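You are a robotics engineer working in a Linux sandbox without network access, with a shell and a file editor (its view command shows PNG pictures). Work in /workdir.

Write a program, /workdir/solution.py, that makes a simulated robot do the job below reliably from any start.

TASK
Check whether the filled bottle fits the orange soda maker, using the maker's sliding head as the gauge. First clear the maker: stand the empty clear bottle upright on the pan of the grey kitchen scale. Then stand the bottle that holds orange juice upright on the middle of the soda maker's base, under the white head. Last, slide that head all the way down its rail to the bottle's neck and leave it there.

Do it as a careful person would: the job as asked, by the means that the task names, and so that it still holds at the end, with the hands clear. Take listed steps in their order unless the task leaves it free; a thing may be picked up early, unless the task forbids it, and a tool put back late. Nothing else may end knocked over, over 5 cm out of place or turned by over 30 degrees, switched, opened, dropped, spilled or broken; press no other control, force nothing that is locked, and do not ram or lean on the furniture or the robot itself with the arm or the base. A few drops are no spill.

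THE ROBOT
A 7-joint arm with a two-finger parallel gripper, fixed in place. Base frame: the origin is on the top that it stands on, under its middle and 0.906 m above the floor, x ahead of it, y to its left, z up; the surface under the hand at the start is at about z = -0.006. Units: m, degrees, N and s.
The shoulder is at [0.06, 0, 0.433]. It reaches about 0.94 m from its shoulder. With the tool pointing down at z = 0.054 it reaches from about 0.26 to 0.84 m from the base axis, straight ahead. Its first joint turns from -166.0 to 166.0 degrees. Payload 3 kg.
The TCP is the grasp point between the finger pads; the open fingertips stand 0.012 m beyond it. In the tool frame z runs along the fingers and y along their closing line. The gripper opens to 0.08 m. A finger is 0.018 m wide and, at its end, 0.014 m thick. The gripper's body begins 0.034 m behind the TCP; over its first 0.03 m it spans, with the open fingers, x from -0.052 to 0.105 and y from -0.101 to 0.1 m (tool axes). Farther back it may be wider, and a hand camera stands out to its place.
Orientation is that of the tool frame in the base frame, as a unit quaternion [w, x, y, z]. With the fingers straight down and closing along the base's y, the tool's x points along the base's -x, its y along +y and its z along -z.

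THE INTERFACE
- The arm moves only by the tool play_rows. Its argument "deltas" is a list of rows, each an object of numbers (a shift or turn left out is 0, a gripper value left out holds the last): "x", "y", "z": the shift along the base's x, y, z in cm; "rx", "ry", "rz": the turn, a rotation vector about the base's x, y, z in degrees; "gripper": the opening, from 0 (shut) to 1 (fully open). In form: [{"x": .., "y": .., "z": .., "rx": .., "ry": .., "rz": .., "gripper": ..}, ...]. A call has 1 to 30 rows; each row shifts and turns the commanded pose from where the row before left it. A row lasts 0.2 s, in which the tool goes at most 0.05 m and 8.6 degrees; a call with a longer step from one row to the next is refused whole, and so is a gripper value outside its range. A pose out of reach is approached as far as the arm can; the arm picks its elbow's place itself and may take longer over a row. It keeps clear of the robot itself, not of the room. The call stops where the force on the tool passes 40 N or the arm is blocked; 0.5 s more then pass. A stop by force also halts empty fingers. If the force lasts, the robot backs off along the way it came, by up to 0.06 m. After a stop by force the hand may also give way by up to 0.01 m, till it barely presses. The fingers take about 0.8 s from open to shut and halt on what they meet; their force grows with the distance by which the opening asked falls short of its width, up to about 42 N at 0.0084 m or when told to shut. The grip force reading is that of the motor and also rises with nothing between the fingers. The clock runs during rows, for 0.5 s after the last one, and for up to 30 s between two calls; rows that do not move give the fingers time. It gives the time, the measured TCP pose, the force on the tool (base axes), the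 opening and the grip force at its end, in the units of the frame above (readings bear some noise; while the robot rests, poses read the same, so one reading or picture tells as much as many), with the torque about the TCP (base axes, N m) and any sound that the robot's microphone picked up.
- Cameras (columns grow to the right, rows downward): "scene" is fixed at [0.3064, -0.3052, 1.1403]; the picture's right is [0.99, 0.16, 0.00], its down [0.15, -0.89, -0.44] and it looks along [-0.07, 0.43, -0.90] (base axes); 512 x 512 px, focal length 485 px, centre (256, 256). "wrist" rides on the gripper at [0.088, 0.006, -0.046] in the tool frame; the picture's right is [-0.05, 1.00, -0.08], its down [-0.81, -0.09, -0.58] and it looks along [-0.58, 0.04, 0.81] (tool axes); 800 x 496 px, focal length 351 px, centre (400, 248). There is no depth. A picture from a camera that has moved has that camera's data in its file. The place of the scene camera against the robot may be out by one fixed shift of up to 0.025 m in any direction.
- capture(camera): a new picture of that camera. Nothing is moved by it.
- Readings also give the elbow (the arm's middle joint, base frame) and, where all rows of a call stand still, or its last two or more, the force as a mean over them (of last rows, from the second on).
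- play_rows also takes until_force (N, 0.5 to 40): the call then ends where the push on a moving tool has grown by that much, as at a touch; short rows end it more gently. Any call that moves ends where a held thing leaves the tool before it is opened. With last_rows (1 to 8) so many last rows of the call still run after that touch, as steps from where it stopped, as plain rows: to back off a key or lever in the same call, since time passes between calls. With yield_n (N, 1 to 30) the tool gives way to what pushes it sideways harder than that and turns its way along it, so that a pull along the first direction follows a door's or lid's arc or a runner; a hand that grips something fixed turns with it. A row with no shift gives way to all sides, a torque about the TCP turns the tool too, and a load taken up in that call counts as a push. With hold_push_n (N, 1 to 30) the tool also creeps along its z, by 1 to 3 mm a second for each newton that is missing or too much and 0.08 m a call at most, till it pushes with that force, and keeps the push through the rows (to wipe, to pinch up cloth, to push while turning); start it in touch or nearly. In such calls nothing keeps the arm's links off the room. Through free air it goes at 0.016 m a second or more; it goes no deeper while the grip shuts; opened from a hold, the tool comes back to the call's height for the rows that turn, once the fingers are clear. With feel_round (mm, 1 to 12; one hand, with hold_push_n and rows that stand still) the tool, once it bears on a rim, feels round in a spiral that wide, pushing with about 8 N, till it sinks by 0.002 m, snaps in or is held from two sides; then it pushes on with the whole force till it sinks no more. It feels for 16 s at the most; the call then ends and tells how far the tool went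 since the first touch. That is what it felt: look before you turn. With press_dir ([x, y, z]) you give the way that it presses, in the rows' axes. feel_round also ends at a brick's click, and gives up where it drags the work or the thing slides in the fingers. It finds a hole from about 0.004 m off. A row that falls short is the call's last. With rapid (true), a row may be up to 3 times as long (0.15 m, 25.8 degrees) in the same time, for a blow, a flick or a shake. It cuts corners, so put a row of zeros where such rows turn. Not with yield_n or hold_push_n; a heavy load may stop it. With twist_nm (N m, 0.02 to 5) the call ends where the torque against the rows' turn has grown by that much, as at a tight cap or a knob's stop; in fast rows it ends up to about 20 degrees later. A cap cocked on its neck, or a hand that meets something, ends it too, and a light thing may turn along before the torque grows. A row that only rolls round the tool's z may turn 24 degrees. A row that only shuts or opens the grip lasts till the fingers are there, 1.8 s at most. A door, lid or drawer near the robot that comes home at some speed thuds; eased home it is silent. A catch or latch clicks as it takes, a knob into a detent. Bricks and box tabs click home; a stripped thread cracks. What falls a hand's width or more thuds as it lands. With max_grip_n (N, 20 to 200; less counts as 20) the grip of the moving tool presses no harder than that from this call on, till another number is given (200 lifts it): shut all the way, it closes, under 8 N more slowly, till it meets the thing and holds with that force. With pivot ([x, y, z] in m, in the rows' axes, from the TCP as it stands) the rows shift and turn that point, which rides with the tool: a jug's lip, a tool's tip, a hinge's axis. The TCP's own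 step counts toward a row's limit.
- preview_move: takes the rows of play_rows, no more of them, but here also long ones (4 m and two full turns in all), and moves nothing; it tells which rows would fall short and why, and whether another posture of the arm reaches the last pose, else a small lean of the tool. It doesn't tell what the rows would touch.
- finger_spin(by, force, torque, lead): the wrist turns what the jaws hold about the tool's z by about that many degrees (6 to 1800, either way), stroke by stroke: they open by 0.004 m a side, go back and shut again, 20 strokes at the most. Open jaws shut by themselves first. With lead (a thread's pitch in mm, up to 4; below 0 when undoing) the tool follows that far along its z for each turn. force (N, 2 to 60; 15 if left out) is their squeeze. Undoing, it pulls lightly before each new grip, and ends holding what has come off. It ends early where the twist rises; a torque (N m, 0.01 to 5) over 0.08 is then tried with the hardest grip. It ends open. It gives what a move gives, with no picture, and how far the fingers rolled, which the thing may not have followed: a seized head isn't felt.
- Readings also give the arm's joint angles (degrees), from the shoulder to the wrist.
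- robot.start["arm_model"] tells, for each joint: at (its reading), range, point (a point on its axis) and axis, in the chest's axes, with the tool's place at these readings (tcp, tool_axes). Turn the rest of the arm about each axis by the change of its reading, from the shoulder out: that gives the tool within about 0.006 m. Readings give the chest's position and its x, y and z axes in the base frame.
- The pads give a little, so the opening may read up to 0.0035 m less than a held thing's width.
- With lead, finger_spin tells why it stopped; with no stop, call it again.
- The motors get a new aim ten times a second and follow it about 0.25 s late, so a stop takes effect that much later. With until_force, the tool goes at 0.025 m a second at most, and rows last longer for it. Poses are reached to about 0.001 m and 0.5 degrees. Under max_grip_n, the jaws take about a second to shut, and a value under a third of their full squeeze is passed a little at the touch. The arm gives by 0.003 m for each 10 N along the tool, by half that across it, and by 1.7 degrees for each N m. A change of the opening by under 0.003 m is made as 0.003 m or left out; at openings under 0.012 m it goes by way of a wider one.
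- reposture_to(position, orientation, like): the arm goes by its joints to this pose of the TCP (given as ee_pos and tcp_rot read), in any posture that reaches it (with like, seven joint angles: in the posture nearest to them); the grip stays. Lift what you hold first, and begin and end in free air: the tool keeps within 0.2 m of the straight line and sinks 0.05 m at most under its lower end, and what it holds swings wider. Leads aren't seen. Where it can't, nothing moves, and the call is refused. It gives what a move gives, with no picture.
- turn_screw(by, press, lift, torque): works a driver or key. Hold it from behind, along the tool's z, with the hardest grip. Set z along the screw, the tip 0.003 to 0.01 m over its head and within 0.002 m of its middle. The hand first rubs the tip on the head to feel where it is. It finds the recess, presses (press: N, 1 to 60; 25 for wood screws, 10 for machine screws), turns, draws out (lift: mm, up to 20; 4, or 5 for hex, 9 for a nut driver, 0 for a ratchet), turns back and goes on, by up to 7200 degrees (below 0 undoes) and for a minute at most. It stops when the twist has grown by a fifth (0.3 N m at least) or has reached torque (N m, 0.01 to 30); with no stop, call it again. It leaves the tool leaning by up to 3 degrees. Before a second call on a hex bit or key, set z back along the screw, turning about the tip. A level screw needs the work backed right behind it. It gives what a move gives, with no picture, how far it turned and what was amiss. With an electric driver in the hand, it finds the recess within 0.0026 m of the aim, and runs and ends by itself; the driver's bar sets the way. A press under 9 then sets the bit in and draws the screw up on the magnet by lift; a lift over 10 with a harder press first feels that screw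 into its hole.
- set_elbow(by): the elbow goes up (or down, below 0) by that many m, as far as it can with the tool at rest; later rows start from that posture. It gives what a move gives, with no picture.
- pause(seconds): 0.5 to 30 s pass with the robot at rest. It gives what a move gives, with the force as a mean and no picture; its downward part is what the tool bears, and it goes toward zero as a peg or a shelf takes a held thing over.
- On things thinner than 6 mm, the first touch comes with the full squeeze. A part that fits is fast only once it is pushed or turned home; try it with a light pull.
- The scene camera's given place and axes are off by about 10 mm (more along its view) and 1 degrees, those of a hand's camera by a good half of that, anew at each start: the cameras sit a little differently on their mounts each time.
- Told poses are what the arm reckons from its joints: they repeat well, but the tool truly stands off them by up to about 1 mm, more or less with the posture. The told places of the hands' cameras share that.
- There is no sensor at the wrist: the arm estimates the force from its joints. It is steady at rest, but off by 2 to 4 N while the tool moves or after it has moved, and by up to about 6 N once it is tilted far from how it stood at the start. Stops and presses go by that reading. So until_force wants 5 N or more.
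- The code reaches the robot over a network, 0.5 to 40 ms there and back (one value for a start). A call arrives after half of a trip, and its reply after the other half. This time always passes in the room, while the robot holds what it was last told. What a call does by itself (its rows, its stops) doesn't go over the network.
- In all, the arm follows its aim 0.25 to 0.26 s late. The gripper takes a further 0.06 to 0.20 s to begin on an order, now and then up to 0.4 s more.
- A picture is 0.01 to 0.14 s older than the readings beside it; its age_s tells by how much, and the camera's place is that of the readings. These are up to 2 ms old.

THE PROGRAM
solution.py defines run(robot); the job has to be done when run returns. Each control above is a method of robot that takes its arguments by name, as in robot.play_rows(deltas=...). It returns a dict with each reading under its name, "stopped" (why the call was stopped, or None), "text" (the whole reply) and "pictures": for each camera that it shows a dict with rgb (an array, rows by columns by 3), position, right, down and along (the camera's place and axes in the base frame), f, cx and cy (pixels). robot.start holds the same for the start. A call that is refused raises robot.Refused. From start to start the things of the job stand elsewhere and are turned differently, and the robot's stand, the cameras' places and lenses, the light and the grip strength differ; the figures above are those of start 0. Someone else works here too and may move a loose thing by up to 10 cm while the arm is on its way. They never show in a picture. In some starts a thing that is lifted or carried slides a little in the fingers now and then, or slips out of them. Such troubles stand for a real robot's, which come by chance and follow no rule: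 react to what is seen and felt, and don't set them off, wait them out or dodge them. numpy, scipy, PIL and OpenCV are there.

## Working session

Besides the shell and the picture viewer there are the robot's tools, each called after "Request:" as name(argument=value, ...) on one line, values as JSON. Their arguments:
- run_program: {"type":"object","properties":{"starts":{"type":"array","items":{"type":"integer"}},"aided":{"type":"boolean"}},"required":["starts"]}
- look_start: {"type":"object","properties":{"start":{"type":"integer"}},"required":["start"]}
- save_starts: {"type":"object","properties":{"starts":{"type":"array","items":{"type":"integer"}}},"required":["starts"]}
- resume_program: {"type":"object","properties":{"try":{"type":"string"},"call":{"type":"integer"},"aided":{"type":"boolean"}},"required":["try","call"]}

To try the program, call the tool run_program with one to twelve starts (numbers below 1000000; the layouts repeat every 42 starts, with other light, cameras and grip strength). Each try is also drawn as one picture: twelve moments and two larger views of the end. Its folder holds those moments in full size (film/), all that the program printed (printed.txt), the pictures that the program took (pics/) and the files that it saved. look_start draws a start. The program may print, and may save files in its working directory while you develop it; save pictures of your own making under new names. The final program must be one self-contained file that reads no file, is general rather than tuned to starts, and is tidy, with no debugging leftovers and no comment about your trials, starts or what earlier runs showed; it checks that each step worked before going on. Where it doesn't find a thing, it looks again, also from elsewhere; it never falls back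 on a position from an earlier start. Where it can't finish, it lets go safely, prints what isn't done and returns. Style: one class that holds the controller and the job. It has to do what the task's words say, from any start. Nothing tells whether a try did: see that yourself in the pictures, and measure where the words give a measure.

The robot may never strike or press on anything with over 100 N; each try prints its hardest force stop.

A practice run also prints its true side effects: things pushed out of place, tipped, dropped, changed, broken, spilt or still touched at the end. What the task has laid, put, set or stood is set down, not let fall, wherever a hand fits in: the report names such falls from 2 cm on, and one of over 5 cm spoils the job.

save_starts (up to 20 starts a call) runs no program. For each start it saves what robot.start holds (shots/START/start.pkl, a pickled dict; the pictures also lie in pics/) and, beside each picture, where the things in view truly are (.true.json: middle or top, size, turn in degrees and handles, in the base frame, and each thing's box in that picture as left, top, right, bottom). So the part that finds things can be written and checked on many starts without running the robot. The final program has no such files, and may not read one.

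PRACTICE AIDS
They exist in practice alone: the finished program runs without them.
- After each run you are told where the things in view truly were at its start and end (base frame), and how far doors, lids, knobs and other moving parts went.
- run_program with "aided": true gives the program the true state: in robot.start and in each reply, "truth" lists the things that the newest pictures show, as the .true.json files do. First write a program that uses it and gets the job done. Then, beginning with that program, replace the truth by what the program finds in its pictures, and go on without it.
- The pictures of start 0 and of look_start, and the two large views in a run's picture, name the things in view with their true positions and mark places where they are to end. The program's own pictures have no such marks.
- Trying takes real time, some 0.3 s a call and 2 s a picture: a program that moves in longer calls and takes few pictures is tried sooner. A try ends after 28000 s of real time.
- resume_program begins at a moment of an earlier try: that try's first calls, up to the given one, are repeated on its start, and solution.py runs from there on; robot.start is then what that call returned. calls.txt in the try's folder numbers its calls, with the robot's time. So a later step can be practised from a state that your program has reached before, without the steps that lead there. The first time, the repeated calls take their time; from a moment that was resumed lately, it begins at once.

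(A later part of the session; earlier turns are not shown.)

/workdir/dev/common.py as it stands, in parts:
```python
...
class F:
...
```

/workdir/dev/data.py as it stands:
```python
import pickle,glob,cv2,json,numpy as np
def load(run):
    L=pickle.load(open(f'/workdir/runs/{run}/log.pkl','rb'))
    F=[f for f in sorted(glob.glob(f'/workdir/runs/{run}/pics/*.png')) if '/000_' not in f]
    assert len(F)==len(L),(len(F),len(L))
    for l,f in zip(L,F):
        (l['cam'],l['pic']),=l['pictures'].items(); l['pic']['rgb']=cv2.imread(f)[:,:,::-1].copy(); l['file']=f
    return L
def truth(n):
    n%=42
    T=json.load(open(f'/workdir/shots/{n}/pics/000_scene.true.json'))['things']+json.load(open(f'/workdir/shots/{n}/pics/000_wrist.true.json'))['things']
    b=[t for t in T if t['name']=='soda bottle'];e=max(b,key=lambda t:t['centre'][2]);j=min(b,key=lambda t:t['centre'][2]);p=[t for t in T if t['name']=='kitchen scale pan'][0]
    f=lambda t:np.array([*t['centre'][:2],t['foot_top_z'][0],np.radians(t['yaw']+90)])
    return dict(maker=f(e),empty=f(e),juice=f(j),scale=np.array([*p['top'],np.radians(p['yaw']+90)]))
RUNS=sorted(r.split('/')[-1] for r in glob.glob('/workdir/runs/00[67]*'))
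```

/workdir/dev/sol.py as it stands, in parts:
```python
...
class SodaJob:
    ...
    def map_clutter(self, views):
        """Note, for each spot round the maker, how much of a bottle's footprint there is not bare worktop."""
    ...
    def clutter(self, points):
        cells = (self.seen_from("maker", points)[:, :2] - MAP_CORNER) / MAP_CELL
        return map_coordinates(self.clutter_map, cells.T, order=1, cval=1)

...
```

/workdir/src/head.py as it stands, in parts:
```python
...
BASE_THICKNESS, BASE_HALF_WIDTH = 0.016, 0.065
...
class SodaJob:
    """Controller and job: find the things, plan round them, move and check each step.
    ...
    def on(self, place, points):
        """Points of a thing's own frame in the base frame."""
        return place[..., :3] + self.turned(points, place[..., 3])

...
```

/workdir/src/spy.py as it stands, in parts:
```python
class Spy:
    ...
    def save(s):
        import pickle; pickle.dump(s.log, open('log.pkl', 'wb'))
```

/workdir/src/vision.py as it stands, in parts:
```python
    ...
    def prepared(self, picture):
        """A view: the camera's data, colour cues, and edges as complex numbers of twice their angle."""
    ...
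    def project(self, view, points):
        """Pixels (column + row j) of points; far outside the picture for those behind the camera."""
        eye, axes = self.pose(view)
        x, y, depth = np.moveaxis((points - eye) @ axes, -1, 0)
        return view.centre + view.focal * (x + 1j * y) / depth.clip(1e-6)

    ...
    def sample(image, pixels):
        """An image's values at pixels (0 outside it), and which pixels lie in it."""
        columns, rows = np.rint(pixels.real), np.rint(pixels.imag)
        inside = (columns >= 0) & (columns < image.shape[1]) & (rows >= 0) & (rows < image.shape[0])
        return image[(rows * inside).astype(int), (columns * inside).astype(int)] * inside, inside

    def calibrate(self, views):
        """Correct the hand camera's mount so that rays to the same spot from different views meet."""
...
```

```bash
cd /workdir && cat src/motion.py src/vision.py src/run.py src/spy.py src/devrun.py build.sh
```

```text
    # ------------------------------------------------------------------ planning

    def forward(self, joints):
        """TCP, tool orientation, and each joint's point and axis, for a batch of postures."""
        turn = np.tile(np.eye(3), (len(joints), 1, 1))
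        shift = np.tile(self.chest, (len(joints), 1))
        points, axes = [], []
        for angle, point, axis in zip((joints - np.radians(self.arm["at"])).T, self.arm["point"], self.arm["axis"]):
            points.append(turn @ point + shift)
            axes.append(turn @ axis)
            turn = turn @ Rotation.from_rotvec(np.outer(angle, axis)).as_matrix()
            shift = points[-1] - turn @ point
        return turn @ self.arm["tcp"] + shift, turn @ self.arm["tool_axes"].T, np.array(points), np.array(axes)

    def postures(self, stances):
        """Joint angles for stances, found by easing the arm into each from a like one, and whether they reach them."""
        kinds = np.where(stances[:, 4:5] < 45 * DEGREE, REACHING, HANGING)
        joints = kinds.copy()
        joints[:, 0] += self.bearing(stances) - self.bearing(self.stances(joints))
        change = stances - self.stances(joints)
        change[:, 3] = self.wrapped(change[:, 3])
        for rest in np.linspace(0.875, -0.5, 12).clip(0):
            aim = stances - rest * change
            joints[:, 2] = aim[:, 5]
            tcp, tool, points, axes = self.forward(joints)
            miss = np.hstack([aim[:, :3] - tcp, 0.15 * np.cross(tool, self.tool(aim[:, 3], aim[:, 4]), axis=1).sum(2)])
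            slopes = np.concatenate([np.cross(axes, tcp - points), 0.3 * axes], 2).transpose(1, 0, 2)
            slopes[:, 2] = 0
            step = (slopes @ np.linalg.solve(slopes.transpose(0, 2, 1) @ slopes + 1e-4 * np.eye(6), miss[..., None]))[..., 0]
            joints += step / (abs(step).max(1, keepdims=True) / 0.6).clip(1)
        return kinds + self.wrapped(joints - kinds), np.linalg.norm(miss, axis=1) < 0.001

    def within_limits(self, joints):
        return joints.clip(*np.radians(self.arm["range"] + (2, -2)).T)

    def stances(self, joints):
        tcp, tool, _, _ = self.forward(joints)
        x, y, z = tool.T
        return np.column_stack([tcp, np.arctan2(-y[0], y[1]), np.arctan2(-z[2], -x[2]), joints[:, 2]])

    def block(self, place, x, y, length, width, radius, bottom, top, weight=30):
        """An upright rounded block in a thing's frame: middle, half sides, rounding, heights and cost of touching it."""
        middle = self.on(place, (x, y, 0))
        return [*middle[:2], place[3], length, width, radius, middle[2] + bottom, middle[2] + top, weight]

    def bottle_blocks(self, place):
        return [self.block(place, 0, 0, 0, 0, BOTTLE_RADIUS, -1, 0.15),
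                self.block(place, 0, 0, 0, 0, NECK_RADIUS + 0.002, -1, BOTTLE_HEIGHT)]

    def obstacles(self, bottles):
        """Blocks to keep off: the robot's stand, the maker, its surroundings and some bottles."""
        base = np.zeros(4)
        blocks = [self.block(base, *self.shoulder[:2], 0, 0, 0.1, -1, self.shoulder[2] + 0.08),
                  self.block(base, -0.03, 0.03, 0.18, 0.17, 0, -1, 0.1, 3),
                  self.block(base, -0.16, 0.16, 0, 0, 0.05, -1, 2)]
        if "maker" not in self.places:
            return blocks + [self.block(base, 0, 0, 2, 2, 0, -1, 0.43, 10)]
        maker = self.places["maker"]
        blocks += [self.block(maker, COLUMN_X, 0, 0, 0, COLUMN_RADIUS, -1, 0.35),
                   self.block(maker, 0.021, 0, 0.046, 0.023, 0.01, HEAD_BOTTOM - HEAD_TRAVEL * self.head_down, HEAD_TOP),
                   self.block(maker, 0, 0, 0, 0, 0.004, 0.25, HEAD_TOP)]
        # Room is left for the wall behind the maker and for the row of appliances that it stands in.
        blocks += [self.block(maker, *room, 10) for room in (
            (0.7, 0, 0.5, 2, 0, -1, 2), (0.1, 0.29, 0.26, 0.1, 0.05, -1, 0.35), (-0.08, 0.2, 0.03, 0, 0.115, -1, 0.175),
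            (0.2, -0.2, 0.19, 0.02, 0.035, -1, 0.42))]
        if "scale" in self.places:
            blocks.append(self.block(np.r_[self.places["scale"][:3], maker[3]], 0.46, -0.1, 0.2, 0.32, 0.05, -1, 0.19, 10))
        return blocks + [block for name in bottles if name in self.places and name != self.held
                         for block in self.bottle_blocks(self.places[name])]

    def gaps(self, joints, blocks, loaded):
        """For each posture, the distance of arm, hand and load from each block."""
        tcp, tool, points, axes = self.forward(joints)
        spheres = np.vstack([HAND_SPHERES, LOAD_SPHERES]) if loaded else HAND_SPHERES
        elbow, wrist = points[3], points[5]
        links = np.stack([elbow, (elbow + wrist) / 2, wrist + 0.05 * axes[5], wrist - 0.05 * axes[5]], 1)
        centres = np.concatenate([links, tcp[:, None] + spheres[:, :3] @ tool.transpose(0, 2, 1)], 1).astype(np.float32)
        radii = np.r_[0.08, 0.075, 0.065, 0.065, spheres[:, 3]].astype(np.float32)
        x, y, yaw, length, width, radius, bottom, top, _ = np.array(blocks, np.float32).T
        dx, dy, z = centres[..., :1] - x, centres[..., 1:2] - y, centres[..., 2:]

        def outside(a, b):
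            return np.sqrt(a.clip(0) ** 2 + b.clip(0) ** 2) + np.maximum(a, b).clip(None, 0)

        level = outside(abs(dx * np.cos(yaw) + dy * np.sin(yaw)) - length,
                        abs(dy * np.cos(yaw) - dx * np.sin(yaw)) - width) - radius
        return (outside(level, np.maximum(bottom - z, z - top)) - radii[:, None]).min(1)

    def strain(self, joints, blocks, loaded):
        """Cost of postures, which grows near obstacles and joint limits and with a straight wrist or an arm that is low or leans back."""
        near = (1 - self.gaps(joints, blocks, loaded) / SAFE_GAP).clip(0) ** 3 @ np.array(blocks)[:, -1]
        low, high = self.arm["range"].T
        margin = np.minimum(np.degrees(joints) - low, high - np.degrees(joints))
        points = self.forward(joints)[2]
        cramped = np.column_stack([(15 - margin) / 8, 10 * (2 - margin), (30 - np.degrees(joints[:, 5])) / 10,
                                   (-30 - np.degrees(joints[:, 1])) / 10, (0.27 - points[5][:, 2]) / 0.03, (0.45 - points[3][:, 2]) / 0.05])
        return near + (cramped.clip(0) ** 2).sum(1) + 0.3 * joints[:, 2] ** 2

    def easiest(self, choices, dislike=0, bottles=BOTTLES, loaded=False):
        """Of some series of stances without the elbow's swing, the least strained one with its best swing."""
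        swings = np.radians(np.arange(-75, 61, 15))
        stances = np.array([[[(*stance, swing) for stance in series] for series in choices] for swing in swings])
        joints, reached = self.postures(stances.reshape(-1, 6))
        costs = np.where(reached, self.strain(joints, self.obstacles(bottles), loaded), np.inf)
        costs = costs.reshape(stances.shape[:3]).mean(2) + dislike
        if costs.min() > 300:
            raise RuntimeError("the hand has no room to get there")
        return stances[np.unravel_index(costs.argmin(), costs.shape)]

    def burden(self, joints, lowest):
        """Cost of passing through postures; the TCP is to stay above `lowest` and a held bottle upright."""
        tcp, tool, _, _ = self.forward(joints)
        costs = 1 + self.strain(joints, self.obstacles(BOTTLES), self.held) + ((lowest - tcp[:, 2]).clip(0) / 0.008) ** 2
        if self.held:
            costs += (((tool @ self.tool(0, GRIP_PITCH)[2] - UP) / (7 * DEGREE)) ** 2).sum(1)
        return costs

    def efforts(self, starts, ends, lowest):
        """Costs and lengths of straight moves between postures."""
        lengths = np.linalg.norm((ends - starts) * LEVERAGE, axis=1)
        counts = (lengths / 0.06).astype(int) + 2
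        move = np.repeat(np.arange(len(counts)), counts)
        part = np.concatenate([(np.arange(count) + 0.5) / count for count in counts])
        costs = self.burden(starts[move] + part[:, None] * (ends - starts)[move], lowest)
        return 0.15 + lengths * np.bincount(move, costs) / counts, lengths

    def scattered(self, way, spread, rise):
        """Random postures round a way, and above it; with a bottle in the hand, such as keep it upright."""
        marks = self.random.uniform(0, len(way) - 1, 300)
        near = np.stack([np.interp(marks, np.arange(len(way)), column) for column in way.T], 1)
        rises = self.random.uniform(0, rise, (len(marks), 1))
        if self.held:
            stances = self.random.normal(self.stances(near) + rises * (0, 0, 0.3, 0, 0, 0), spread * np.array([0.4, 0.4, 0.2, 2, 0, 2]))
            stances[:, 4] = GRIP_PITCH
            near = self.postures(stances)[0]
        else:
            near = self.random.normal(near + rises * RAISING, spread / LEVERAGE)
        near = self.within_limits(near)[np.argsort(marks)].reshape(30, -1, 7)
        return near[np.arange(30), self.burden(near.reshape(-1, 7), 0).reshape(30, -1).argmin(1)]

    def route(self, goal):
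        """A cheap way to a posture: the shortest path through random postures near the best way so far."""
        way = np.array([self.joints, self.within_limits(goal)])
        lowest = self.forward(way)[0][:, 2].min()
        for spread, rise in ((0, 0), (0.15, 0.5), (0.25, 0.2), (0.12, 0), (0.06, 0), (0.03, 0)):
            joints = np.vstack([way, self.scattered(way, spread, rise)]) if spread else way
            first, second = np.triu_indices(len(joints), 1)
            graph = np.zeros((len(joints), len(joints)))
            graph[first, second], lengths = self.efforts(joints[first], joints[second], lowest)
            costs, previous = dijkstra(graph, directed=False, indices=0, return_predecessors=True)
            path = [len(way) - 1]
            while path[0]:
                path.insert(0, previous[path[0]])
            way = joints[path]
            if costs[path[-1]] < 0.5 + 1.4 * lengths[path[-1] - 1]:
                break
        return way

    # ------------------------------------------------------------------ moving

    def command(self, control, **arguments):
        """Call one of the robot's controls, and keep its readings and the posture that it led to."""
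        self.now = control(**arguments)
        self.trail.append(self.joints)

    def check_grip(self):
        """Tell whether the hand is as it should be: empty, or still shut on a bottle's neck."""
        return not self.held or abs(self.now["grip_width"] - 2 * NECK_RADIUS) < 0.006

    def reposture(self, joints, splits=4):
        """Go to a posture, in shorter moves where a long one is refused; tell whether the arm got there."""
        (tcp,), (tool,), _, _ = self.forward(joints[None])
        try:
            self.command(self.robot.reposture_to, position=tcp.tolist(), like=np.degrees(joints).tolist(),
                         orientation=np.roll(Rotation.from_matrix(tool).as_quat(), 1).tolist())
        except self.robot.Refused:
            if splits and self.reposture((self.joints + joints) / 2, splits - 1):
                self.reposture(joints, splits - 1)
        return np.linalg.norm(self.position - tcp) < 0.02

    def free(self, path):
        """Tell whether a path of postures keeps off the robot's stand, the maker and the bottles."""
        blocks = [block for block in self.obstacles(BOTTLES) if block[-1] > 10]
        gaps = self.gaps(np.concatenate(np.linspace(path[:-1], path[1:], 25, axis=1)), blocks, self.held)
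        return (gaps.min(0) > gaps[[0, -1]].min(0).clip(None, 0.005) - 0.005).all()

    def follow(self, path):
        """Go along a path of postures by the joints; tell whether a held bottle stayed in the hand."""
        if not self.free(path):
            raise RuntimeError("there is no free way for the arm")
        for start, end in zip(path[:-1], path[1:]):
            for joints in np.linspace(start, end, int(abs((end - start) * LEVERAGE).max() / 0.9) + 2)[1:]:
                arrived = self.reposture(joints)
                if not self.check_grip():
                    return False
                if not arrived:
                    raise RuntimeError("the arm was stopped on its way")
        return True

    def travel(self, stance, roll=0):
        """Go round the obstacles to a stance, with the hand rolled from it by some angle."""
        for _ in range(4):
            path = self.route(self.postures(stance[None])[0][0] + (0, 0, 0, 0, 0, 0, roll))
            if self.free(path):
                break
        return self.follow(path)

    def sweep(self, start, end):
        """Go by the joints through the stances between two; tell whether a held bottle stayed in the hand."""
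        count = int(np.linalg.norm((end - start) / (0.06, 0.06, 0.06, 0.4, 0.4, 0.4))) + 2
        return self.follow(np.vstack([self.joints, self.within_limits(self.postures(np.linspace(start, end, count))[0])]))

    def glide(self, position, step=0.005, touch=12):
        """Shift the tool in a straight line until it touches something; tell whether it arrived with its load."""
        shift = position[:3] - self.position
        count = min(int(np.linalg.norm(shift) / step) + 1, 30)
        row = dict(zip("xyz", (100 * shift / count).tolist()))
        self.command(self.robot.play_rows, deltas=[row] * count, until_force=touch)
        return np.linalg.norm(self.position - position[:3]) < 0.004 and self.check_grip()

    def jaws(self, opening):
        self.command(self.robot.play_rows, deltas=[{"gripper": opening}, {}, {}])

    def open_jaws(self):
        for _ in range(4):
            if self.now["grip_width"] > 0.075:
                return
            self.jaws(1)
        raise RuntimeError("the fingers do not open")

    # ------------------------------------------------------------------ pictures

    def look(self):
        self.command(self.robot.pause, seconds=0.6)
        return self.prepared(self.robot.capture(camera="wrist")["pictures"]["wrist"])

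    def prepared(self, picture):
        """A view: the camera's data, colour cues, and edges as complex numbers of twice their angle."""
        rgb = np.ascontiguousarray(picture["rgb"], np.uint8)
        axes = Rotation.from_matrix(np.column_stack([picture[key] for key in ("right", "down", "along")]))
        view = SimpleNamespace(rgb=rgb, position=np.array(picture["position"], float), axes=axes, focal=picture["f"],
                               centre=complex(picture["cx"] - 0.5, picture["cy"] - 0.5), edges=[])
        for blur in (3.0, 1.5, 0.8):
            smooth = cv2.GaussianBlur(rgb.astype(np.float32), (0, 0), blur)
            slope = blur * (cv2.Sobel(smooth, -1, 1, 0) + 1j * cv2.Sobel(smooth, -1, 0, 1)) / 8
            view.contrast = (slope ** 2).mean(2)
            view.edges.append(view.contrast / ((abs(slope) ** 2).mean(2) + 3))
        view.tint, view.cues = self.cues(np.log(smooth + 4))
        return view

    def cues(self, colour):
        """From log colours: the tint as a complex multiple of the worktop's, and colour cues from 0 to 1."""
        def ramp(value, low, high):
< truncated lines 255-273 >
...eal, tint.imag, ramp(abs(tint), 0.33, 0.18)
        return tint / worktop, {
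            "wood": wood,
            "grey": neutral * ramp(light, -0.7, -0.4),
            "white": neutral * ramp(light, 0, 0.3),
            "paint": ramp(red, 0.25, 0.5) * ramp(red - yellow, 0.05, 0.25),
            "juice": ramp(np.minimum(red, yellow), 0.1, 0.25) * ramp(red - yellow, 0.35, 0.15) * ramp(light, -0.1, 0.25)}

    def pose(self, view):
        """Place and axes of a view's camera, with the correction of its mount."""
        return view.position + view.axes.apply(self.mount[:3]), (view.axes * Rotation.from_rotvec(self.mount[3:])).as_matrix()

    def project(self, view, points):
        """Pixels (column + row j) of points; far outside the picture for those behind the camera."""
        eye, axes = self.pose(view)
        x, y, depth = np.moveaxis((points - eye) @ axes, -1, 0)
        return view.centre + view.focal * (x + 1j * y) / depth.clip(1e-6)

    def rays(self, view, pixels):
        slope = (pixels - view.centre) / view.focal
        rays = np.stack([slope.real, slope.imag, np.ones(slope.shape)], -1) @ self.pose(view)[1].T
        return rays / np.linalg.norm(rays, axis=-1, keepdims=True)

    @staticmethod
    def sample(image, pixels):
        """An image's values at pixels (0 outside it), and which pixels lie in it."""
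        columns, rows = np.rint(pixels.real), np.rint(pixels.imag)
        inside = (columns >= 0) & (columns < image.shape[1]) & (rows >= 0) & (rows < image.shape[0])
        return image[(rows * inside).astype(int), (columns * inside).astype(int)] * inside, inside

    def calibrate(self, views):
        """Correct the hand camera's mount so that rays to the same spot from different views meet."""
        sift = cv2.SIFT_create(3000, contrastThreshold=0.015, enable_precise_upscale=True)
        features = [(view, *sift.detectAndCompute(cv2.cvtColor(view.rgb, cv2.COLOR_RGB2GRAY), None)) for view in views]
        pairs = []
        for (one, spots, looks), (other, other_spots, other_looks) in combinations(features, 2):
            if min(len(spots), len(other_spots)) > 8 and np.linalg.norm(one.position - other.position) > 0.03:
                pixels = [(complex(*spots[best.queryIdx].pt), complex(*other_spots[best.trainIdx].pt))
                          for best, second in cv2.BFMatcher().knnMatch(looks, other_looks, k=2)
                          if best.distance < 0.75 * second.distance]
                pairs.append((one, other, np.reshape(pixels, (-1, 2))))

        def misses(mount):
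            self.mount = mount
            parts = [0.3 * mount / np.repeat([0.005, 0.01], 3)]
            for one, other, pixels in pairs:
                rays = np.stack([self.rays(one, pixels[:, 0]), self.rays(other, pixels[:, 1])])
                normals = np.cross(self.pose(one)[0] - self.pose(other)[0], rays)
                parts.append(one.focal * (normals[0] * rays[1]).sum(1) / np.sqrt((normals ** 2).sum((0, 2))))
            return np.concatenate(parts)

        for limit in (10, 2):
            kept = abs(misses(self.mount)) < limit
            self.mount = least_squares(lambda mount: misses(mount)[kept], self.mount,
                                       loss="cauchy", f_scale=limit / 5, x_scale=0.005).x

    # ------------------------------------------------------------------ what things look like

    @staticmethod
    def border(back, front, half_width, height, sides):
        """Short strokes along the sides of a level rectangle, of which the back comes last."""
        corners = np.array([(x, y * half_width, height) for x, y in ((back, -1), (front, -1), (front, 1), (back, 1))])
        strokes = []
        for start, end in zip(corners[:sides], np.roll(corners, -1, 0)):
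            marks = np.linspace(start, end, int(np.linalg.norm(end - start) / 0.014) + 2)
            strokes.append(np.stack([marks[:-1], marks[1:]], 1))
        return np.concatenate(strokes)

    def ring(self, radius, height, angles):
        """Strokes of a level circle about the origin."""
        return radius * self.heading(angles[..., None] + (-0.02, 0.02)) + height * UP

    def flanks(self, eye, profile, heights):
        """Strokes of the two sides of an upright round body, as seen from eyes."""
        heights = np.add.outer(heights, (-0.001, 0.001))
        radii = np.interp(heights, *profile)
        taper = np.diff(radii) / np.diff(heights)
        x, y, z = eye.T[:, :, None, None]
        spread = np.arccos(((radii + taper * (z - heights)) / np.hypot(x, y)).clip(-1, 1))
        return np.concatenate([radii[..., None] * self.heading(np.arctan2(y, x) + side * spread) + heights[..., None] * UP
                               for side in (-1, 1)], 1)

    def outline(self, name, places, view):
        """Pixels and normals of the edges that a thing would show at each of some places."""
        eye = self.turned(self.pose(view)[0] - places[:, :3], -places[:, 3])
        if name == "maker":
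            parts = [self.border(0.07, -BASE_HALF_WIDTH, BASE_HALF_WIDTH, -0.003, 3),
                     self.flanks(eye, ([0], [COLUMN_RADIUS]), np.linspace(0.04, 0.32, 10)) + (COLUMN_X, 0, 0)]
        elif name == "head":
            parts = [self.border(0.07, -0.033, 0.031, height, 3) for height in (HEAD_BOTTOM + 0.003, HEAD_TOP - 0.003)]
        elif name == "scale":
            parts = [self.border(SCALE_BACK, SCALE_FRONT, SCALE_HALF_WIDTH, -0.002, 4)]
        else:
            facing = np.arctan2(eye[:, 1:2], eye[:, :1])
            parts = [self.flanks(eye, BOTTLE_PROFILE, np.linspace(0.012, 0.2, 14)),
                     self.ring(BOTTLE_RADIUS, 0.004, facing + np.linspace(-1.3, 1.3, 6)),
                     self.ring(NECK_RADIUS, BOTTLE_HEIGHT, facing + np.arange(8) * np.pi / 4)]
        strokes = np.concatenate([np.broadcast_to(part, (len(places), *part.shape[-3:])) for part in parts], 1)
        return self.traced(view, self.on(places[:, None, None], strokes))

    def traced(self, view, strokes):
        """Pixels and normals of strokes in a view."""
        ends = self.project(view, strokes)
        return ends.mean(2), 1j * np.exp(1j * np.angle(ends[..., 1] - ends[..., 0]))

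    def edge_fits(self, edges, pixels, normals):
        """How well the edges at some pixels agree with their normals (0 to 1), and which pixels lie in the picture."""
        found, inside = self.sample(edges, pixels)
        return (found / normals ** 2).real.clip(0) ** 4, inside

    def shoulders(self):
        """For both of the held bottle's shoulders, how well the edges in a new view fit each slide in the fingers."""
        view, upright = self.look(), self.rotation @ self.tool(0, GRIP_PITCH).T
        depths = np.outer(GRIP_HEIGHT + SLIDES, UP)
        eye = (self.pose(view)[0] - self.position) @ upright + depths
        strokes = self.flanks(eye, BOTTLE_PROFILE, np.linspace(0.137, 0.175, 40)) - depths[:, None, None]
        pixels, normals = self.traced(view, self.position + strokes @ upright.T)
        fits = self.edge_fits(view.edges[1], pixels, normals)[0].reshape(len(SLIDES), 2, -1).mean(2)
        return (fits - fits.mean(0)).T

    def likeness(self, name, places, views, sharpness=1):
        """How well views show a thing's edges, and its colours, at each of some places (0 to 1 each)."""
        found, expected = np.zeros((2, 2, len(places)))
        for view in views:
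            fits, inside = self.edge_fits(view.edges[sharpness], *self.outline(name, places, view))
            found[0] += fits.mean(1)
            expected[0] += inside.mean(1)
            for cue, points in PATCHES[name]:
                shade, inside = self.sample(view.cues[cue], self.project(view, self.on(places[:, None], points)))
                found[1] += shade.mean(1) / len(PATCHES[name])
                expected[1] += inside.mean(1) / len(PATCHES[name])
        return found / expected.clip(max(0.6, 0.3 * len(views)))

    def search(self, name, views, guess, spread):
        """The place within `spread` of a guess that fits best, by ever finer random tries."""
        spread = np.asarray(spread, float)
        grain = np.minimum(spread, (0.012, 0.012, 0.004, 0.2))
        count = int(np.clip(np.prod((2 * spread / (0.008, 0.008, 0.02, 0.5)).clip(1)), 400, 20000))
        places = guess + spread * (2 * qmc.Halton(4, seed=self.random).random(count) - 1)
        for sharpness, keep, part in ((0, 200, 1.5), (0, 100, 1), (0, 50, 0.5), (1, 20, 0.25), (1, 10, 0.1), (1, 1, 0)):
            if name in BOTTLES:
                places[:, 2] = self.level(places)
            fits = np.hstack([self.likeness(name, batch, views, sharpness) for batch in np.array_split(places, len(places) // 1000 + 1)])
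            best = places[np.argsort((-2, -1) @ fits)[:keep]]
            places = np.vstack([best, self.random.normal(best.repeat(12, 0), part * grain)])
            places = places.clip(guess - spread, guess + spread)
        return self.refined(name, views, best[0], spread > 0)

    def refined(self, name, views, place, free):
        """A place whose free numbers are fitted to the nearest edges in the views."""
        def moved(change):
            return (place + change * free)[None]

        for reach in (4, 3, 2):
            offsets = np.arange(-reach, reach + 0.1, 0.5)
            targets = []
            for view in views:
                pixels, normals = (part[0] for part in self.outline(name, place[None], view))
                contrast = self.sample(view.contrast, pixels[:, None] + offsets * normals[:, None])[0]
                contrast = (contrast / normals[:, None] ** 2).real.clip(0) * np.exp(-(offsets / reach) ** 2)
                peak = contrast.max(1)
                shift = (contrast ** 3 @ offsets) / (contrast ** 3 + 1e-9).sum(1)
                targets.append((view, pixels + shift * normals, peak / (peak + 6) / normals))

            def misses(change):
                return np.concatenate([((self.outline(name, moved(change), view)[0][0] - target) * weight).real
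                                       for view, target, weight in targets] + [change * (100, 100, 100, 10)])

            place = moved(least_squares(misses, np.zeros(4), loss="cauchy", f_scale=reach / 3, x_scale=0.002).x)[0]
        return place


def run(robot):
    SodaJob(robot).work()


class Spy:
    """Development only: logs calls."""
    def __init__(s, robot):
        s.r = robot; s.start = robot.start; s.Refused = robot.Refused; s.log = []; s.last = robot.start; s.truth = {}; s.tag = ''; s.newest = []
        s.note(robot.start)
    def note(s, r):
        if r.get('truth'): s.newest = r['truth']
        for t in r.get('truth') or []:
            n = t['name']; p = np.array(t.get('centre', t.get('top')))
            if n == 'soda bottle':
                if not any(np.allclose(p, o, atol=0.0015) for o in s.truth.setdefault('bottles', [])):
                    s.truth['bottles'].append(p); print('      TRUTH bottle', p, 'tilt', t.get('tilt'))
            else:
                if n in s.truth and not any(w in n for w in ('half', 'egg', 'jar')) and np.linalg.norm(p - s.truth[n].get('centre', s.truth[n].get('top'))) > 0.003: print('      TRUTH moved', n, p)
                s.truth[n] = t
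    def __getattr__(s, name):
        def call(**k):
            try: r = getattr(s.r, name)(**k)
            except s.Refused as e:
                print('   REFUSED', name, e, np.round(k.get('position', 0), 3), np.round(k.get('like', 0))); raise
            if 'ee_pos' in r:
                s.last = r
                known = ('time_s', 'ee_pos', 'tcp_rot', 'force', 'wrist_torque', 'grip_width', 'gripper_force', 'joint angles', 'elbow', 'chest', 'joints allow', 'mean force', 'stops so far')
                print('  ', name[:6], len(k.get('deltas', ())), r['time_s'], r['ee_pos'], 'F', r['force'], 'g', r['grip_width'], r['gripper_force'], np.round(r['joint angles']).astype(int).tolist(), '|'.join(l for l in r['text'].split('\n') if not l.startswith(known)))
            if name == 'capture':
                pics = {c: {a: b for a, b in p.items() if a != 'rgb'} for c, p in r['pictures'].items()}
                s.log.append(dict(tag=s.tag, now={a: b for a, b in s.last.items() if a not in ('pictures', 'truth')}, pictures=pics, truth=r.get('truth')))
                print('   capture', len(s.log) - 1, k['camera'], s.tag)
            s.note(r)
            return r
        return call
    def save(s):
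        import pickle; pickle.dump(s.log, open('log.pkl', 'wb'))


class Dev(SodaJob):
    def look(self):
        import sys
        f = sys._getframe(1); names = []
        while f and f.f_code.co_name != 'work': names.append(f.f_code.co_name); f = f.f_back
        self.robot.tag = '/'.join(n for n in names[::-1] if n not in ('look_from', 'transfer', '<listcomp>', 'attempt'))
        return super().look()
    def search(self, name, views, guess, spread):
        p = super().search(name, views, guess, spread); e = ''
        key = {'maker': 'soda maker base', 'scale': 'kitchen scale pan', 'head': 'x'}.get(name, 'soda bottle')
        T = [np.array(t['top']) if 'top' in t else np.r_[t['centre'][:2], t['foot_top_z'][0]] for t in getattr(self.robot, 'newest', []) if t['name'] == key]
        if T: e = 'err %s' % (1000 * min((p[:3] - t for t in T), key=np.linalg.norm)).round(1)
        print('   SEARCH', name, len(views), spread[0], p, self.likeness(name, p[None], views)[:, 0].round(2), e)
        return p
    def shoulders(self):
        r = super().shoulders()
        if self.held:
            T = [self.position[2] - t['centre'][2] + .103 - .195 for t in self.robot.newest if t['name'] == 'soda bottle' and np.linalg.norm((t['centre'] - self.position)[:2]) < .04]
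            print('   SLIDE', self.held, 1e3 * SLIDES[[np.correlate(a, b, 'same').argmax() for a, b in zip(r, self.as_gripped)]], 'true abs', np.round(T, 4) * 1e3, 'clutter', self.clutter(self.position[None]))
        return r
    def grip_stances(self, foot, bottles):
        s = super().grip_stances(foot, bottles); q = self.postures(s)[0]
        print('   STANCES rel', self.seen_from('maker', foot).round(3), 'psi', np.degrees(s[0, 3] - self.places['maker'][3]).round(), 'swing', np.degrees(s[0, 5]).round(), 'strain', self.strain(q, self.obstacles(bottles), False).round(1))
        return s


def run(robot):
    import io, contextlib, traceback
    np.set_printoptions(precision=4, suppress=True, linewidth=200)
    out = io.StringIO()
    with contextlib.redirect_stdout(out):
        spy = Spy(robot)
        try:
            Dev(spy).work()
        except Exception:
            print(traceback.format_exc())
        spy.save()
    open('trace.txt', 'w').write(out.getvalue())
    L = out.getvalue().strip().split('\n'); print('\n'.join(l for l in L[:-1] if l.startswith(('Trouble', 'Not done'))), L[-1])
cd /workdir; cat src/head.py src/motion.py src/vision.py src/job.py > dev/sol.py; cat dev/sol.py src/spy.py src/devrun.py > solution.py
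```

```bash
cd /workdir && grep -v "repost\|pause" runs/020_start66/trace.txt | cut -c1-200 | head -60; ls runs/020_start65 runs/020_start65/pics; cat dev/z1.py dev/mont.py dev/common.py
```

```text
      TRUTH bottle [0.519 0.329 0.112] tilt 0
      TRUTH bottle [0.355 0.355 0.096] tilt 0
   capture 0 wrist survey/look_round
   capture 1 wrist survey/look_round
   capture 2 wrist survey/look_round
   capture 3 wrist survey/look_round
   capture 4 wrist survey/look_round
   capture 5 wrist survey/look_round
   SEARCH maker 4 0.55 [ 0.5183  0.3285  0.011  -0.0662] [0.64 0.72] err [-0.7 -0.5  2. ]
   capture 6 wrist survey/look_at_maker
   capture 7 wrist survey/look_at_maker
   capture 8 wrist survey/look_at_maker
   SEARCH maker 7 0.02 [ 0.5188  0.3293  0.0085 -0.0693] [0.63 0.77] err [-0.2  0.3 -0.5]
   SEARCH scale 7 0.45 [ 0.2215 -0.2412  0.0105 -0.1305] [0.81 0.53] err [ 0.5 -0.2 -0.5]
   SEARCH empty 7 0.03 [ 0.5202  0.3298  0.0085 -0.0693] [0.73 0.  ] err [ 1.2  0.8 -0.5]
   SEARCH juice 7 0.5 [ 0.3557  0.3554 -0.0075 -0.0693] [0.77 0.99] err [ 0.7  0.4 -0.5]
   STANCES rel [0.001 0.001 0.   ] psi 6.0 swing -15.0 strain [0.1 6.5 0. ]
Trouble: the juice bottle is in the way and there is no room beside it.
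   STANCES rel [0.001 0.001 0.   ] psi 6.0 swing -15.0 strain [0.1 6.5 0. ]
Trouble: the juice bottle is in the way and there is no room beside it.
   STANCES rel [0.001 0.001 0.   ] psi 6.0 swing -15.0 strain [0.1 6.5 0. ]
Trouble: the juice bottle is in the way and there is no room beside it.
   STANCES rel [0.001 0.001 0.   ] psi 6.0 swing -15.0 strain [0.1 6.5 0. ]
Trouble: the juice bottle is in the way and there is no room beside it.
Not done: stand the empty bottle on the scale.
Not done: stand the juice bottle on the maker's base.
Not done: slide the maker's head down.
runs/020_start65:
calls.txt
film
film.png
log.pkl
pics
printed.txt
solution.py
trace.txt

runs/020_start65/pics:
000_scene.json
000_scene.png
000_wrist.json
000_wrist.png
004_wrist.json
004_wrist.png
008_wrist.json
008_wrist.png
011_wrist.json
011_wrist.png
015_wrist.json
015_wrist.png
018_wrist.json
018_wrist.png
024_wrist.json
024_wrist.png
028_wrist.json
028_wrist.png
031_wrist.json
031_wrist.png
035_wrist.json
035_wrist.png
039_wrist.json
039_wrist.png
042_wrist.json
042_wrist.png
046_wrist.json
046_wrist.png
051_wrist.json
051_wrist.png
059_wrist.json
059_wrist.png
063_wrist.json
063_wrist.png
080_wrist.json
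080_wrist.png
084_wrist.json
084_wrist.png
087_wrist.json
087_wrist.png
091_wrist.json
091_wrist.png
095_wrist.json
095_wrist.png
098_wrist.json
098_wrist.png
102_wrist.json
102_wrist.png
105_wrist.json
105_wrist.png
109_wrist.json
109_wrist.png
112_wrist.json
112_wrist.png
116_wrist.json
116_wrist.png
119_wrist.json
119_wrist.png
123_wrist.json
123_wrist.png
126_wrist.json
126_wrist.png
130_wrist.json
130_wrist.png
133_wrist.json
133_wrist.png
137_wrist.json
137_wrist.png
140_wrist.json
140_wrist.png
144_wrist.json
144_wrist.png
147_wrist.json
147_wrist.png
150_wrist.json
150_wrist.png
154_wrist.json
154_wrist.png
157_wrist.json
157_wrist.png
161_wrist.json
161_wrist.png
from common import *
import glob
def run_truth(L):
    T={}
    for l in L[:7]:
        for t in l['truth'] or []:
            if t['name']=='soda bottle': T['empty' if t['foot_top_z'][0]>.004 else 'juice']=np.r_[t['centre'][:2],t['foot_top_z'][0],np.radians(t['yaw']+90)]
            if t['name']=='kitchen scale pan': T['scale']=np.r_[t['top'],np.radians(t['yaw']+90)]
    T['maker']=T['empty']; return T
def surveys(part=0,of=1):
    seen=set();R=[]
    for f in sorted(glob.glob('/workdir/runs/0[12]*/log.pkl'))[::-1]:
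        run=f.split('/')[-2];n=int(run.split('start')[1])
        if n not in seen and run>='012': seen.add(n);R.append((run,n))
    for run,n in R[part::of]:
        L=load(run)
        if not L[0]['truth']: continue
        j=SodaJob(F(n));V=[j.prepared(l['pic']) for l in L[:7]]; f=f'/workdir/runs/{run}/mount.npy'
        if not os.path.exists(f): j.calibrate(V[:4]);j.calibrate(V); np.save(f,j.mount)
        j.mount=np.load(f); yield run,L,run_truth(L),j,V
if __name__=='__main__':
    out=[]
    for run,L,T,j,V in surveys(int(sys.argv[1]),2):
        j.places=dict(T); r={}
        r['maker']=j.search('maker',V,T['maker']+(.005,-.005,.004,.02),(0.02,0.02,0.016,0.1)); dz=r['maker'][2]-T['maker'][2]
        lv=j.level; j.level=lambda p:p[:,2]
        for n in('scale','empty','juice'): r[n]=j.search(n,V,T[n]+(0,0,dz,0),(.01,.01,.009,.03*(n=='scale')))
        j.level=lv; j.map_clutter(V)
        sh=np.array([(x,y,0) for x in(-.122,-.11,-.098) for y in (-.03,-.015,0)])
        out.append((run,{n:err(r[n],np.r_[T[n][:3],T['maker'][3]])[:3] for n in r},err(j.search('maker',V,T['maker'],(.012,.012,0,.05)),T['maker']),j.clutter(j.on(T['maker'],sh)),j.seen_from('maker',j.porch(T['maker']))))
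    pickle.dump(out,open(f'/tmp/z{sys.argv[1]}.pkl','wb'))
import sys,cv2,numpy as np
from data import *
def mont(items,out,cols=2,scale=1):
    I=[cv2.resize(cv2.imread(load(r)[k]['file']),None,fx=scale,fy=scale,interpolation=cv2.INTER_AREA) for r,k in items]
    while len(I)%cols:I.append(0*I[0])
    cv2.imwrite(out,np.vstack([np.hstack(I[i:i+cols]) for i in range(0,len(I),cols)]))
if __name__=='__main__':
    mont([(a.split(':')[0],int(k)) for a in sys.argv[2:] for k in a.split(':')[1].split(',')],'/workdir/dev/m.png',2,float(sys.argv[1]))
from data import *
from sol import *
import time,sys,os
np.set_printoptions(precision=2,suppress=True,linewidth=200)
class F:
    def __init__(s,n): s.start=pickle.load(open(f'/workdir/shots/{n%42}/start.pkl','rb'))
def err(p,t):
    d=p-t; return np.r_[1000*SodaJob.turned(d[:3],-t[3]),np.degrees((d[3]+np.pi)%(2*np.pi)-np.pi)].round(1)
def each(runs):
    for run in runs:
        n=int(run.split('start')[1]);L=load(run);T=truth(n);j=SodaJob(F(n))
        V=[j.prepared(l['pic']) for l in L]
        f=f'/workdir/runs/{run}/mount.npy'
        if os.path.exists(f): j.mount=np.load(f)
        else: j.calibrate(V[:4]);j.calibrate(V[:7]);np.save(f,j.mount)
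        j.places=dict(T)
        for l in L: l['bottles']=[np.r_[t['centre'][:2],t['foot_top_z'][0],0] for t in l['truth'] or [] if t['name']=='soda bottle']
        yield run,L,T,j,V
```

```bash
cd /workdir/dev && python mont.py 0.9 020_start65:6,7,9,16 020_start66:6,7 && sed -n 18,45p ../src/vision.py
```

```text
            view.edges.append(view.contrast / ((abs(slope) ** 2).mean(2) + 3))
        view.tint, view.cues = self.cues(np.log(smooth + 4))
        return view

    def cues(self, colour):
        """From log colours: the tint as a complex multiple of the worktop's, and colour cues from 0 to 1."""
        def ramp(value, low, high):
            return ((value - low) / (high - low)).clip(0, 1)

        def commonest(guess):
            tints = tint[(light > np.log(40)) & (light < np.log(240))]
            for reach in (0.3, 0.2, 0.15, 0.1):
                alike = np.r_[guess, tints[abs(tints - guess) < reach]]
                guess = complex(np.median(alike.real), np.median(alike.imag))
            return guess

        light, green, blue = np.moveaxis(colour, 2, 0)
        tint = light - green + 1j * (green - blue)
        if self.tints is None:
            cast = commonest(0j)
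            self.tints = cast, commonest(cast + 0.4 + 0.4j) - cast
        cast, worktop = self.tints
        tint -= cast
        wood = ramp(abs(tint - worktop), 0.27, 0.14)
        light = light - np.average(light, weights=wood + 1e-3)
        red, yellow, neutral = tint.real, tint.imag, ramp(abs(tint), 0.33, 0.18)
        return tint / worktop, {
            "wood": wood,
```

View /workdir/dev/m.png

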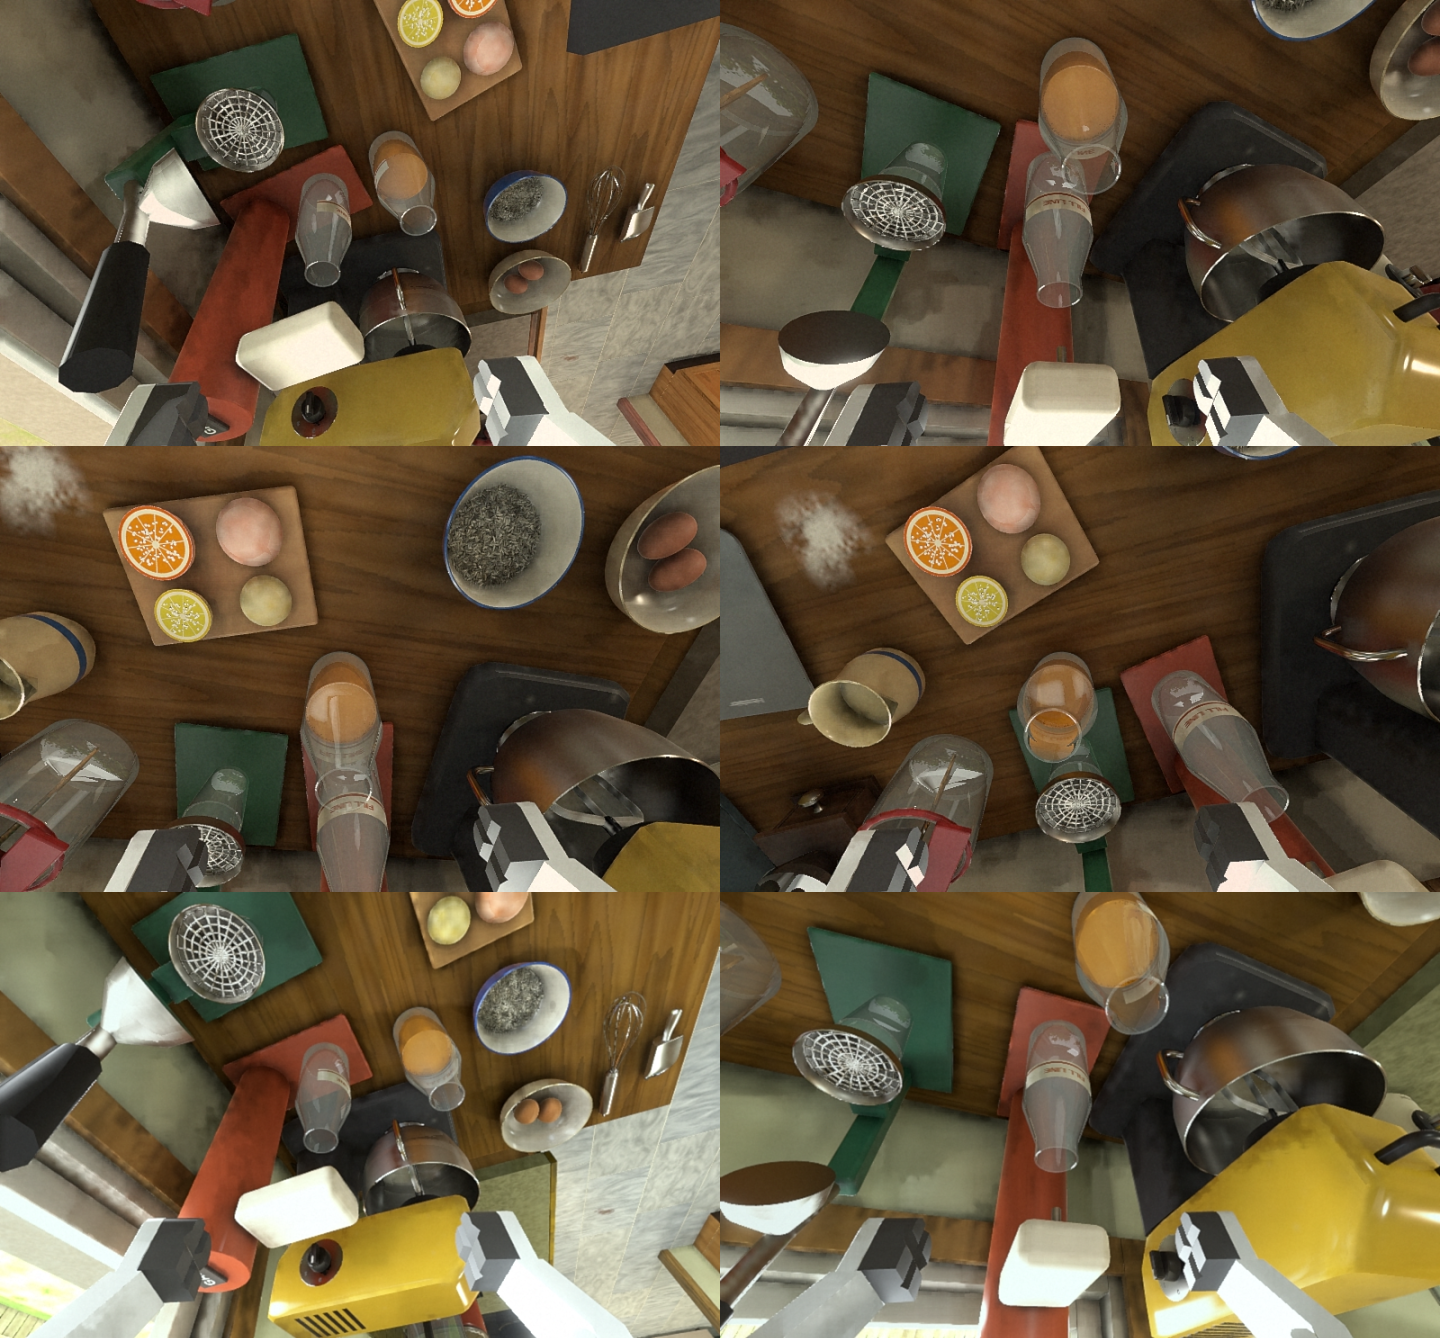

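```bash
cd /workdir/dev; cat data.py; grep -h "TRUTH moved" ../runs/0[12]*/trace.txt | awk '{$NF="";print $3,$4,$5}' | sort | uniq -c | sort -rn | head -30; cat ../runs/020_start65/printed.txt | tail -30
```

```text
import pickle,glob,cv2,json,numpy as np
def load(run):
    L=pickle.load(open(f'/workdir/runs/{run}/log.pkl','rb'))
    F=[f for f in sorted(glob.glob(f'/workdir/runs/{run}/pics/*.png')) if '/000_' not in f]
    assert len(F)==len(L),(len(F),len(L))
    for l,f in zip(L,F):
        (l['cam'],l['pic']),=l['pictures'].items(); l['pic']['rgb']=cv2.imread(f)[:,:,::-1].copy(); l['file']=f
    return L
def truth(n):
    n%=42
    T=json.load(open(f'/workdir/shots/{n}/pics/000_scene.true.json'))['things']+json.load(open(f'/workdir/shots/{n}/pics/000_wrist.true.json'))['things']
    b=[t for t in T if t['name']=='soda bottle'];e=max(b,key=lambda t:t['centre'][2]);j=min(b,key=lambda t:t['centre'][2]);p=[t for t in T if t['name']=='kitchen scale pan'][0]
    f=lambda t:np.array([*t['centre'][:2],t['foot_top_z'][0],np.radians(t['yaw']+90)])
    return dict(maker=f(e),empty=f(e),juice=f(j),scale=np.array([*p['top'],np.radians(p['yaw']+90)]))
RUNS=sorted(r.split('/')[-1] for r in glob.glob('/workdir/runs/00[67]*'))
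    112 soda maker head
Trouble: the juice bottle is not seen standing.
Trouble: the juice bottle is not seen standing.
Trouble: the juice bottle is not seen standing.
Trouble: the juice bottle is not seen standing.
Not done: stand the empty bottle on the scale.
Not done: stand the juice bottle on the maker's base. Not done: slide the maker's head down.
```

```bash
cd /workdir/dev && cat > z2.py <<'EOF'
from common import *
import glob
def run_truth(L):
    T={}
    for l in L:
        if not l['tag'].startswith('survey'): break
        for t in l['truth'] or []:
            if t['name']=='soda bottle': T['empty' if t['foot_top_z'][0]>.004 else 'juice']=np.r_[t['centre'][:2],t['foot_top_z'][0],np.radians(t['yaw']+90)]
            if t['name']=='kitchen scale pan': T['scale']=np.r_[t['top'],np.radians(t['yaw']+90)]
    T['maker']=T['empty']; return T
def survey(run):
    n=int(run.split('start')[1]); L=load(run)
    j=SodaJob(F(n)); k=9 if run>='020' else 7
    A=[j.prepared(l['pic']) for l in L[:k]]; V=A[:4]+A[-3:]; f=f'/workdir/runs/{run}/mount.npy'
    if not os.path.exists(f): j.calibrate(A[:-3]);j.calibrate(A); np.save(f,j.mount)
    j.mount=np.load(f); return run,L,run_truth(L),j,V
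def surveys(part=0,of=1):
    seen=set();R=[]
    for f in sorted(glob.glob('/workdir/runs/0[1-9]*/log.pkl'))[::-1]:
        run=f.split('/')[-2];n=int(run.split('start')[1])
        if n not in seen and run>='012' and load(run) and load(run)[0]['truth'] and load(run)[0]['tag'].startswith('survey'): seen.add(n);R.append(run)
    for run in R[part::of]: yield survey(run)
def ortho(j,V,x0=-.45,x1=.15,y0=-.45,y1=.25,c=.002):
    X,Y=np.meshgrid(np.arange(x1,x0,-c),np.arange(y1,y0,-c),indexing='ij')
    P=j.on(j.places['maker'],np.dstack([X,Y,0*X-BASE_THICKNESS]))
    C=[];I=[];Tn=[]
    for v in V:
        px=j.project(v,P); C.append(np.dstack([j.sample(v.rgb[...,k],px)[0] for k in range(3)])); t,i=j.sample(v.tint,px); I.append(i);Tn.append(t)
    C=np.ma.array(C,mask=np.repeat(~np.array(I)[...,None],3,3))
    return P,np.ma.median(C,0).filled(0).astype(np.uint8)[...,::-1],np.array(Tn),np.array(I)
if __name__=='__main__':
    rows=[]
    for run in sys.argv[1:]:
        run,L,T,j,V=survey(run); j.places=dict(T); j.map_clutter(V); print(run,j.tints)
        P,im,Tn,I=ortho(j,V); cl=j.clutter(P.reshape(-1,3)).reshape(P.shape[:2])
        s,h=(np.ma.median(np.ma.array(p,mask=~I),0).filled(0) for p in (Tn.real,Tn.imag))
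        cm=lambda a:cv2.applyColorMap((a.clip(0,1)*255).astype(np.uint8),cv2.COLORMAP_JET)
        rows.append(np.hstack([im,cm(cl),cm(s-.5),cm(h*2+.5)]))
    cv2.imwrite('m.png',np.vstack(rows))
EOF
python z2.py 020_start65 020_start66 020_start67
```

```text
020_start65 ((0.02994847297668457+0.12421917915344238j), (0.34500253200531006+0.49974799156188965j))
020_start66 ((-0.0344696044921875+0.04248404502868652j), (0.2752666473388672+0.42716479301452637j))
020_start67 ((-0.01359701156616211+0.025696277618408203j), (0.4199047088623047+0.5150394439697266j))
```

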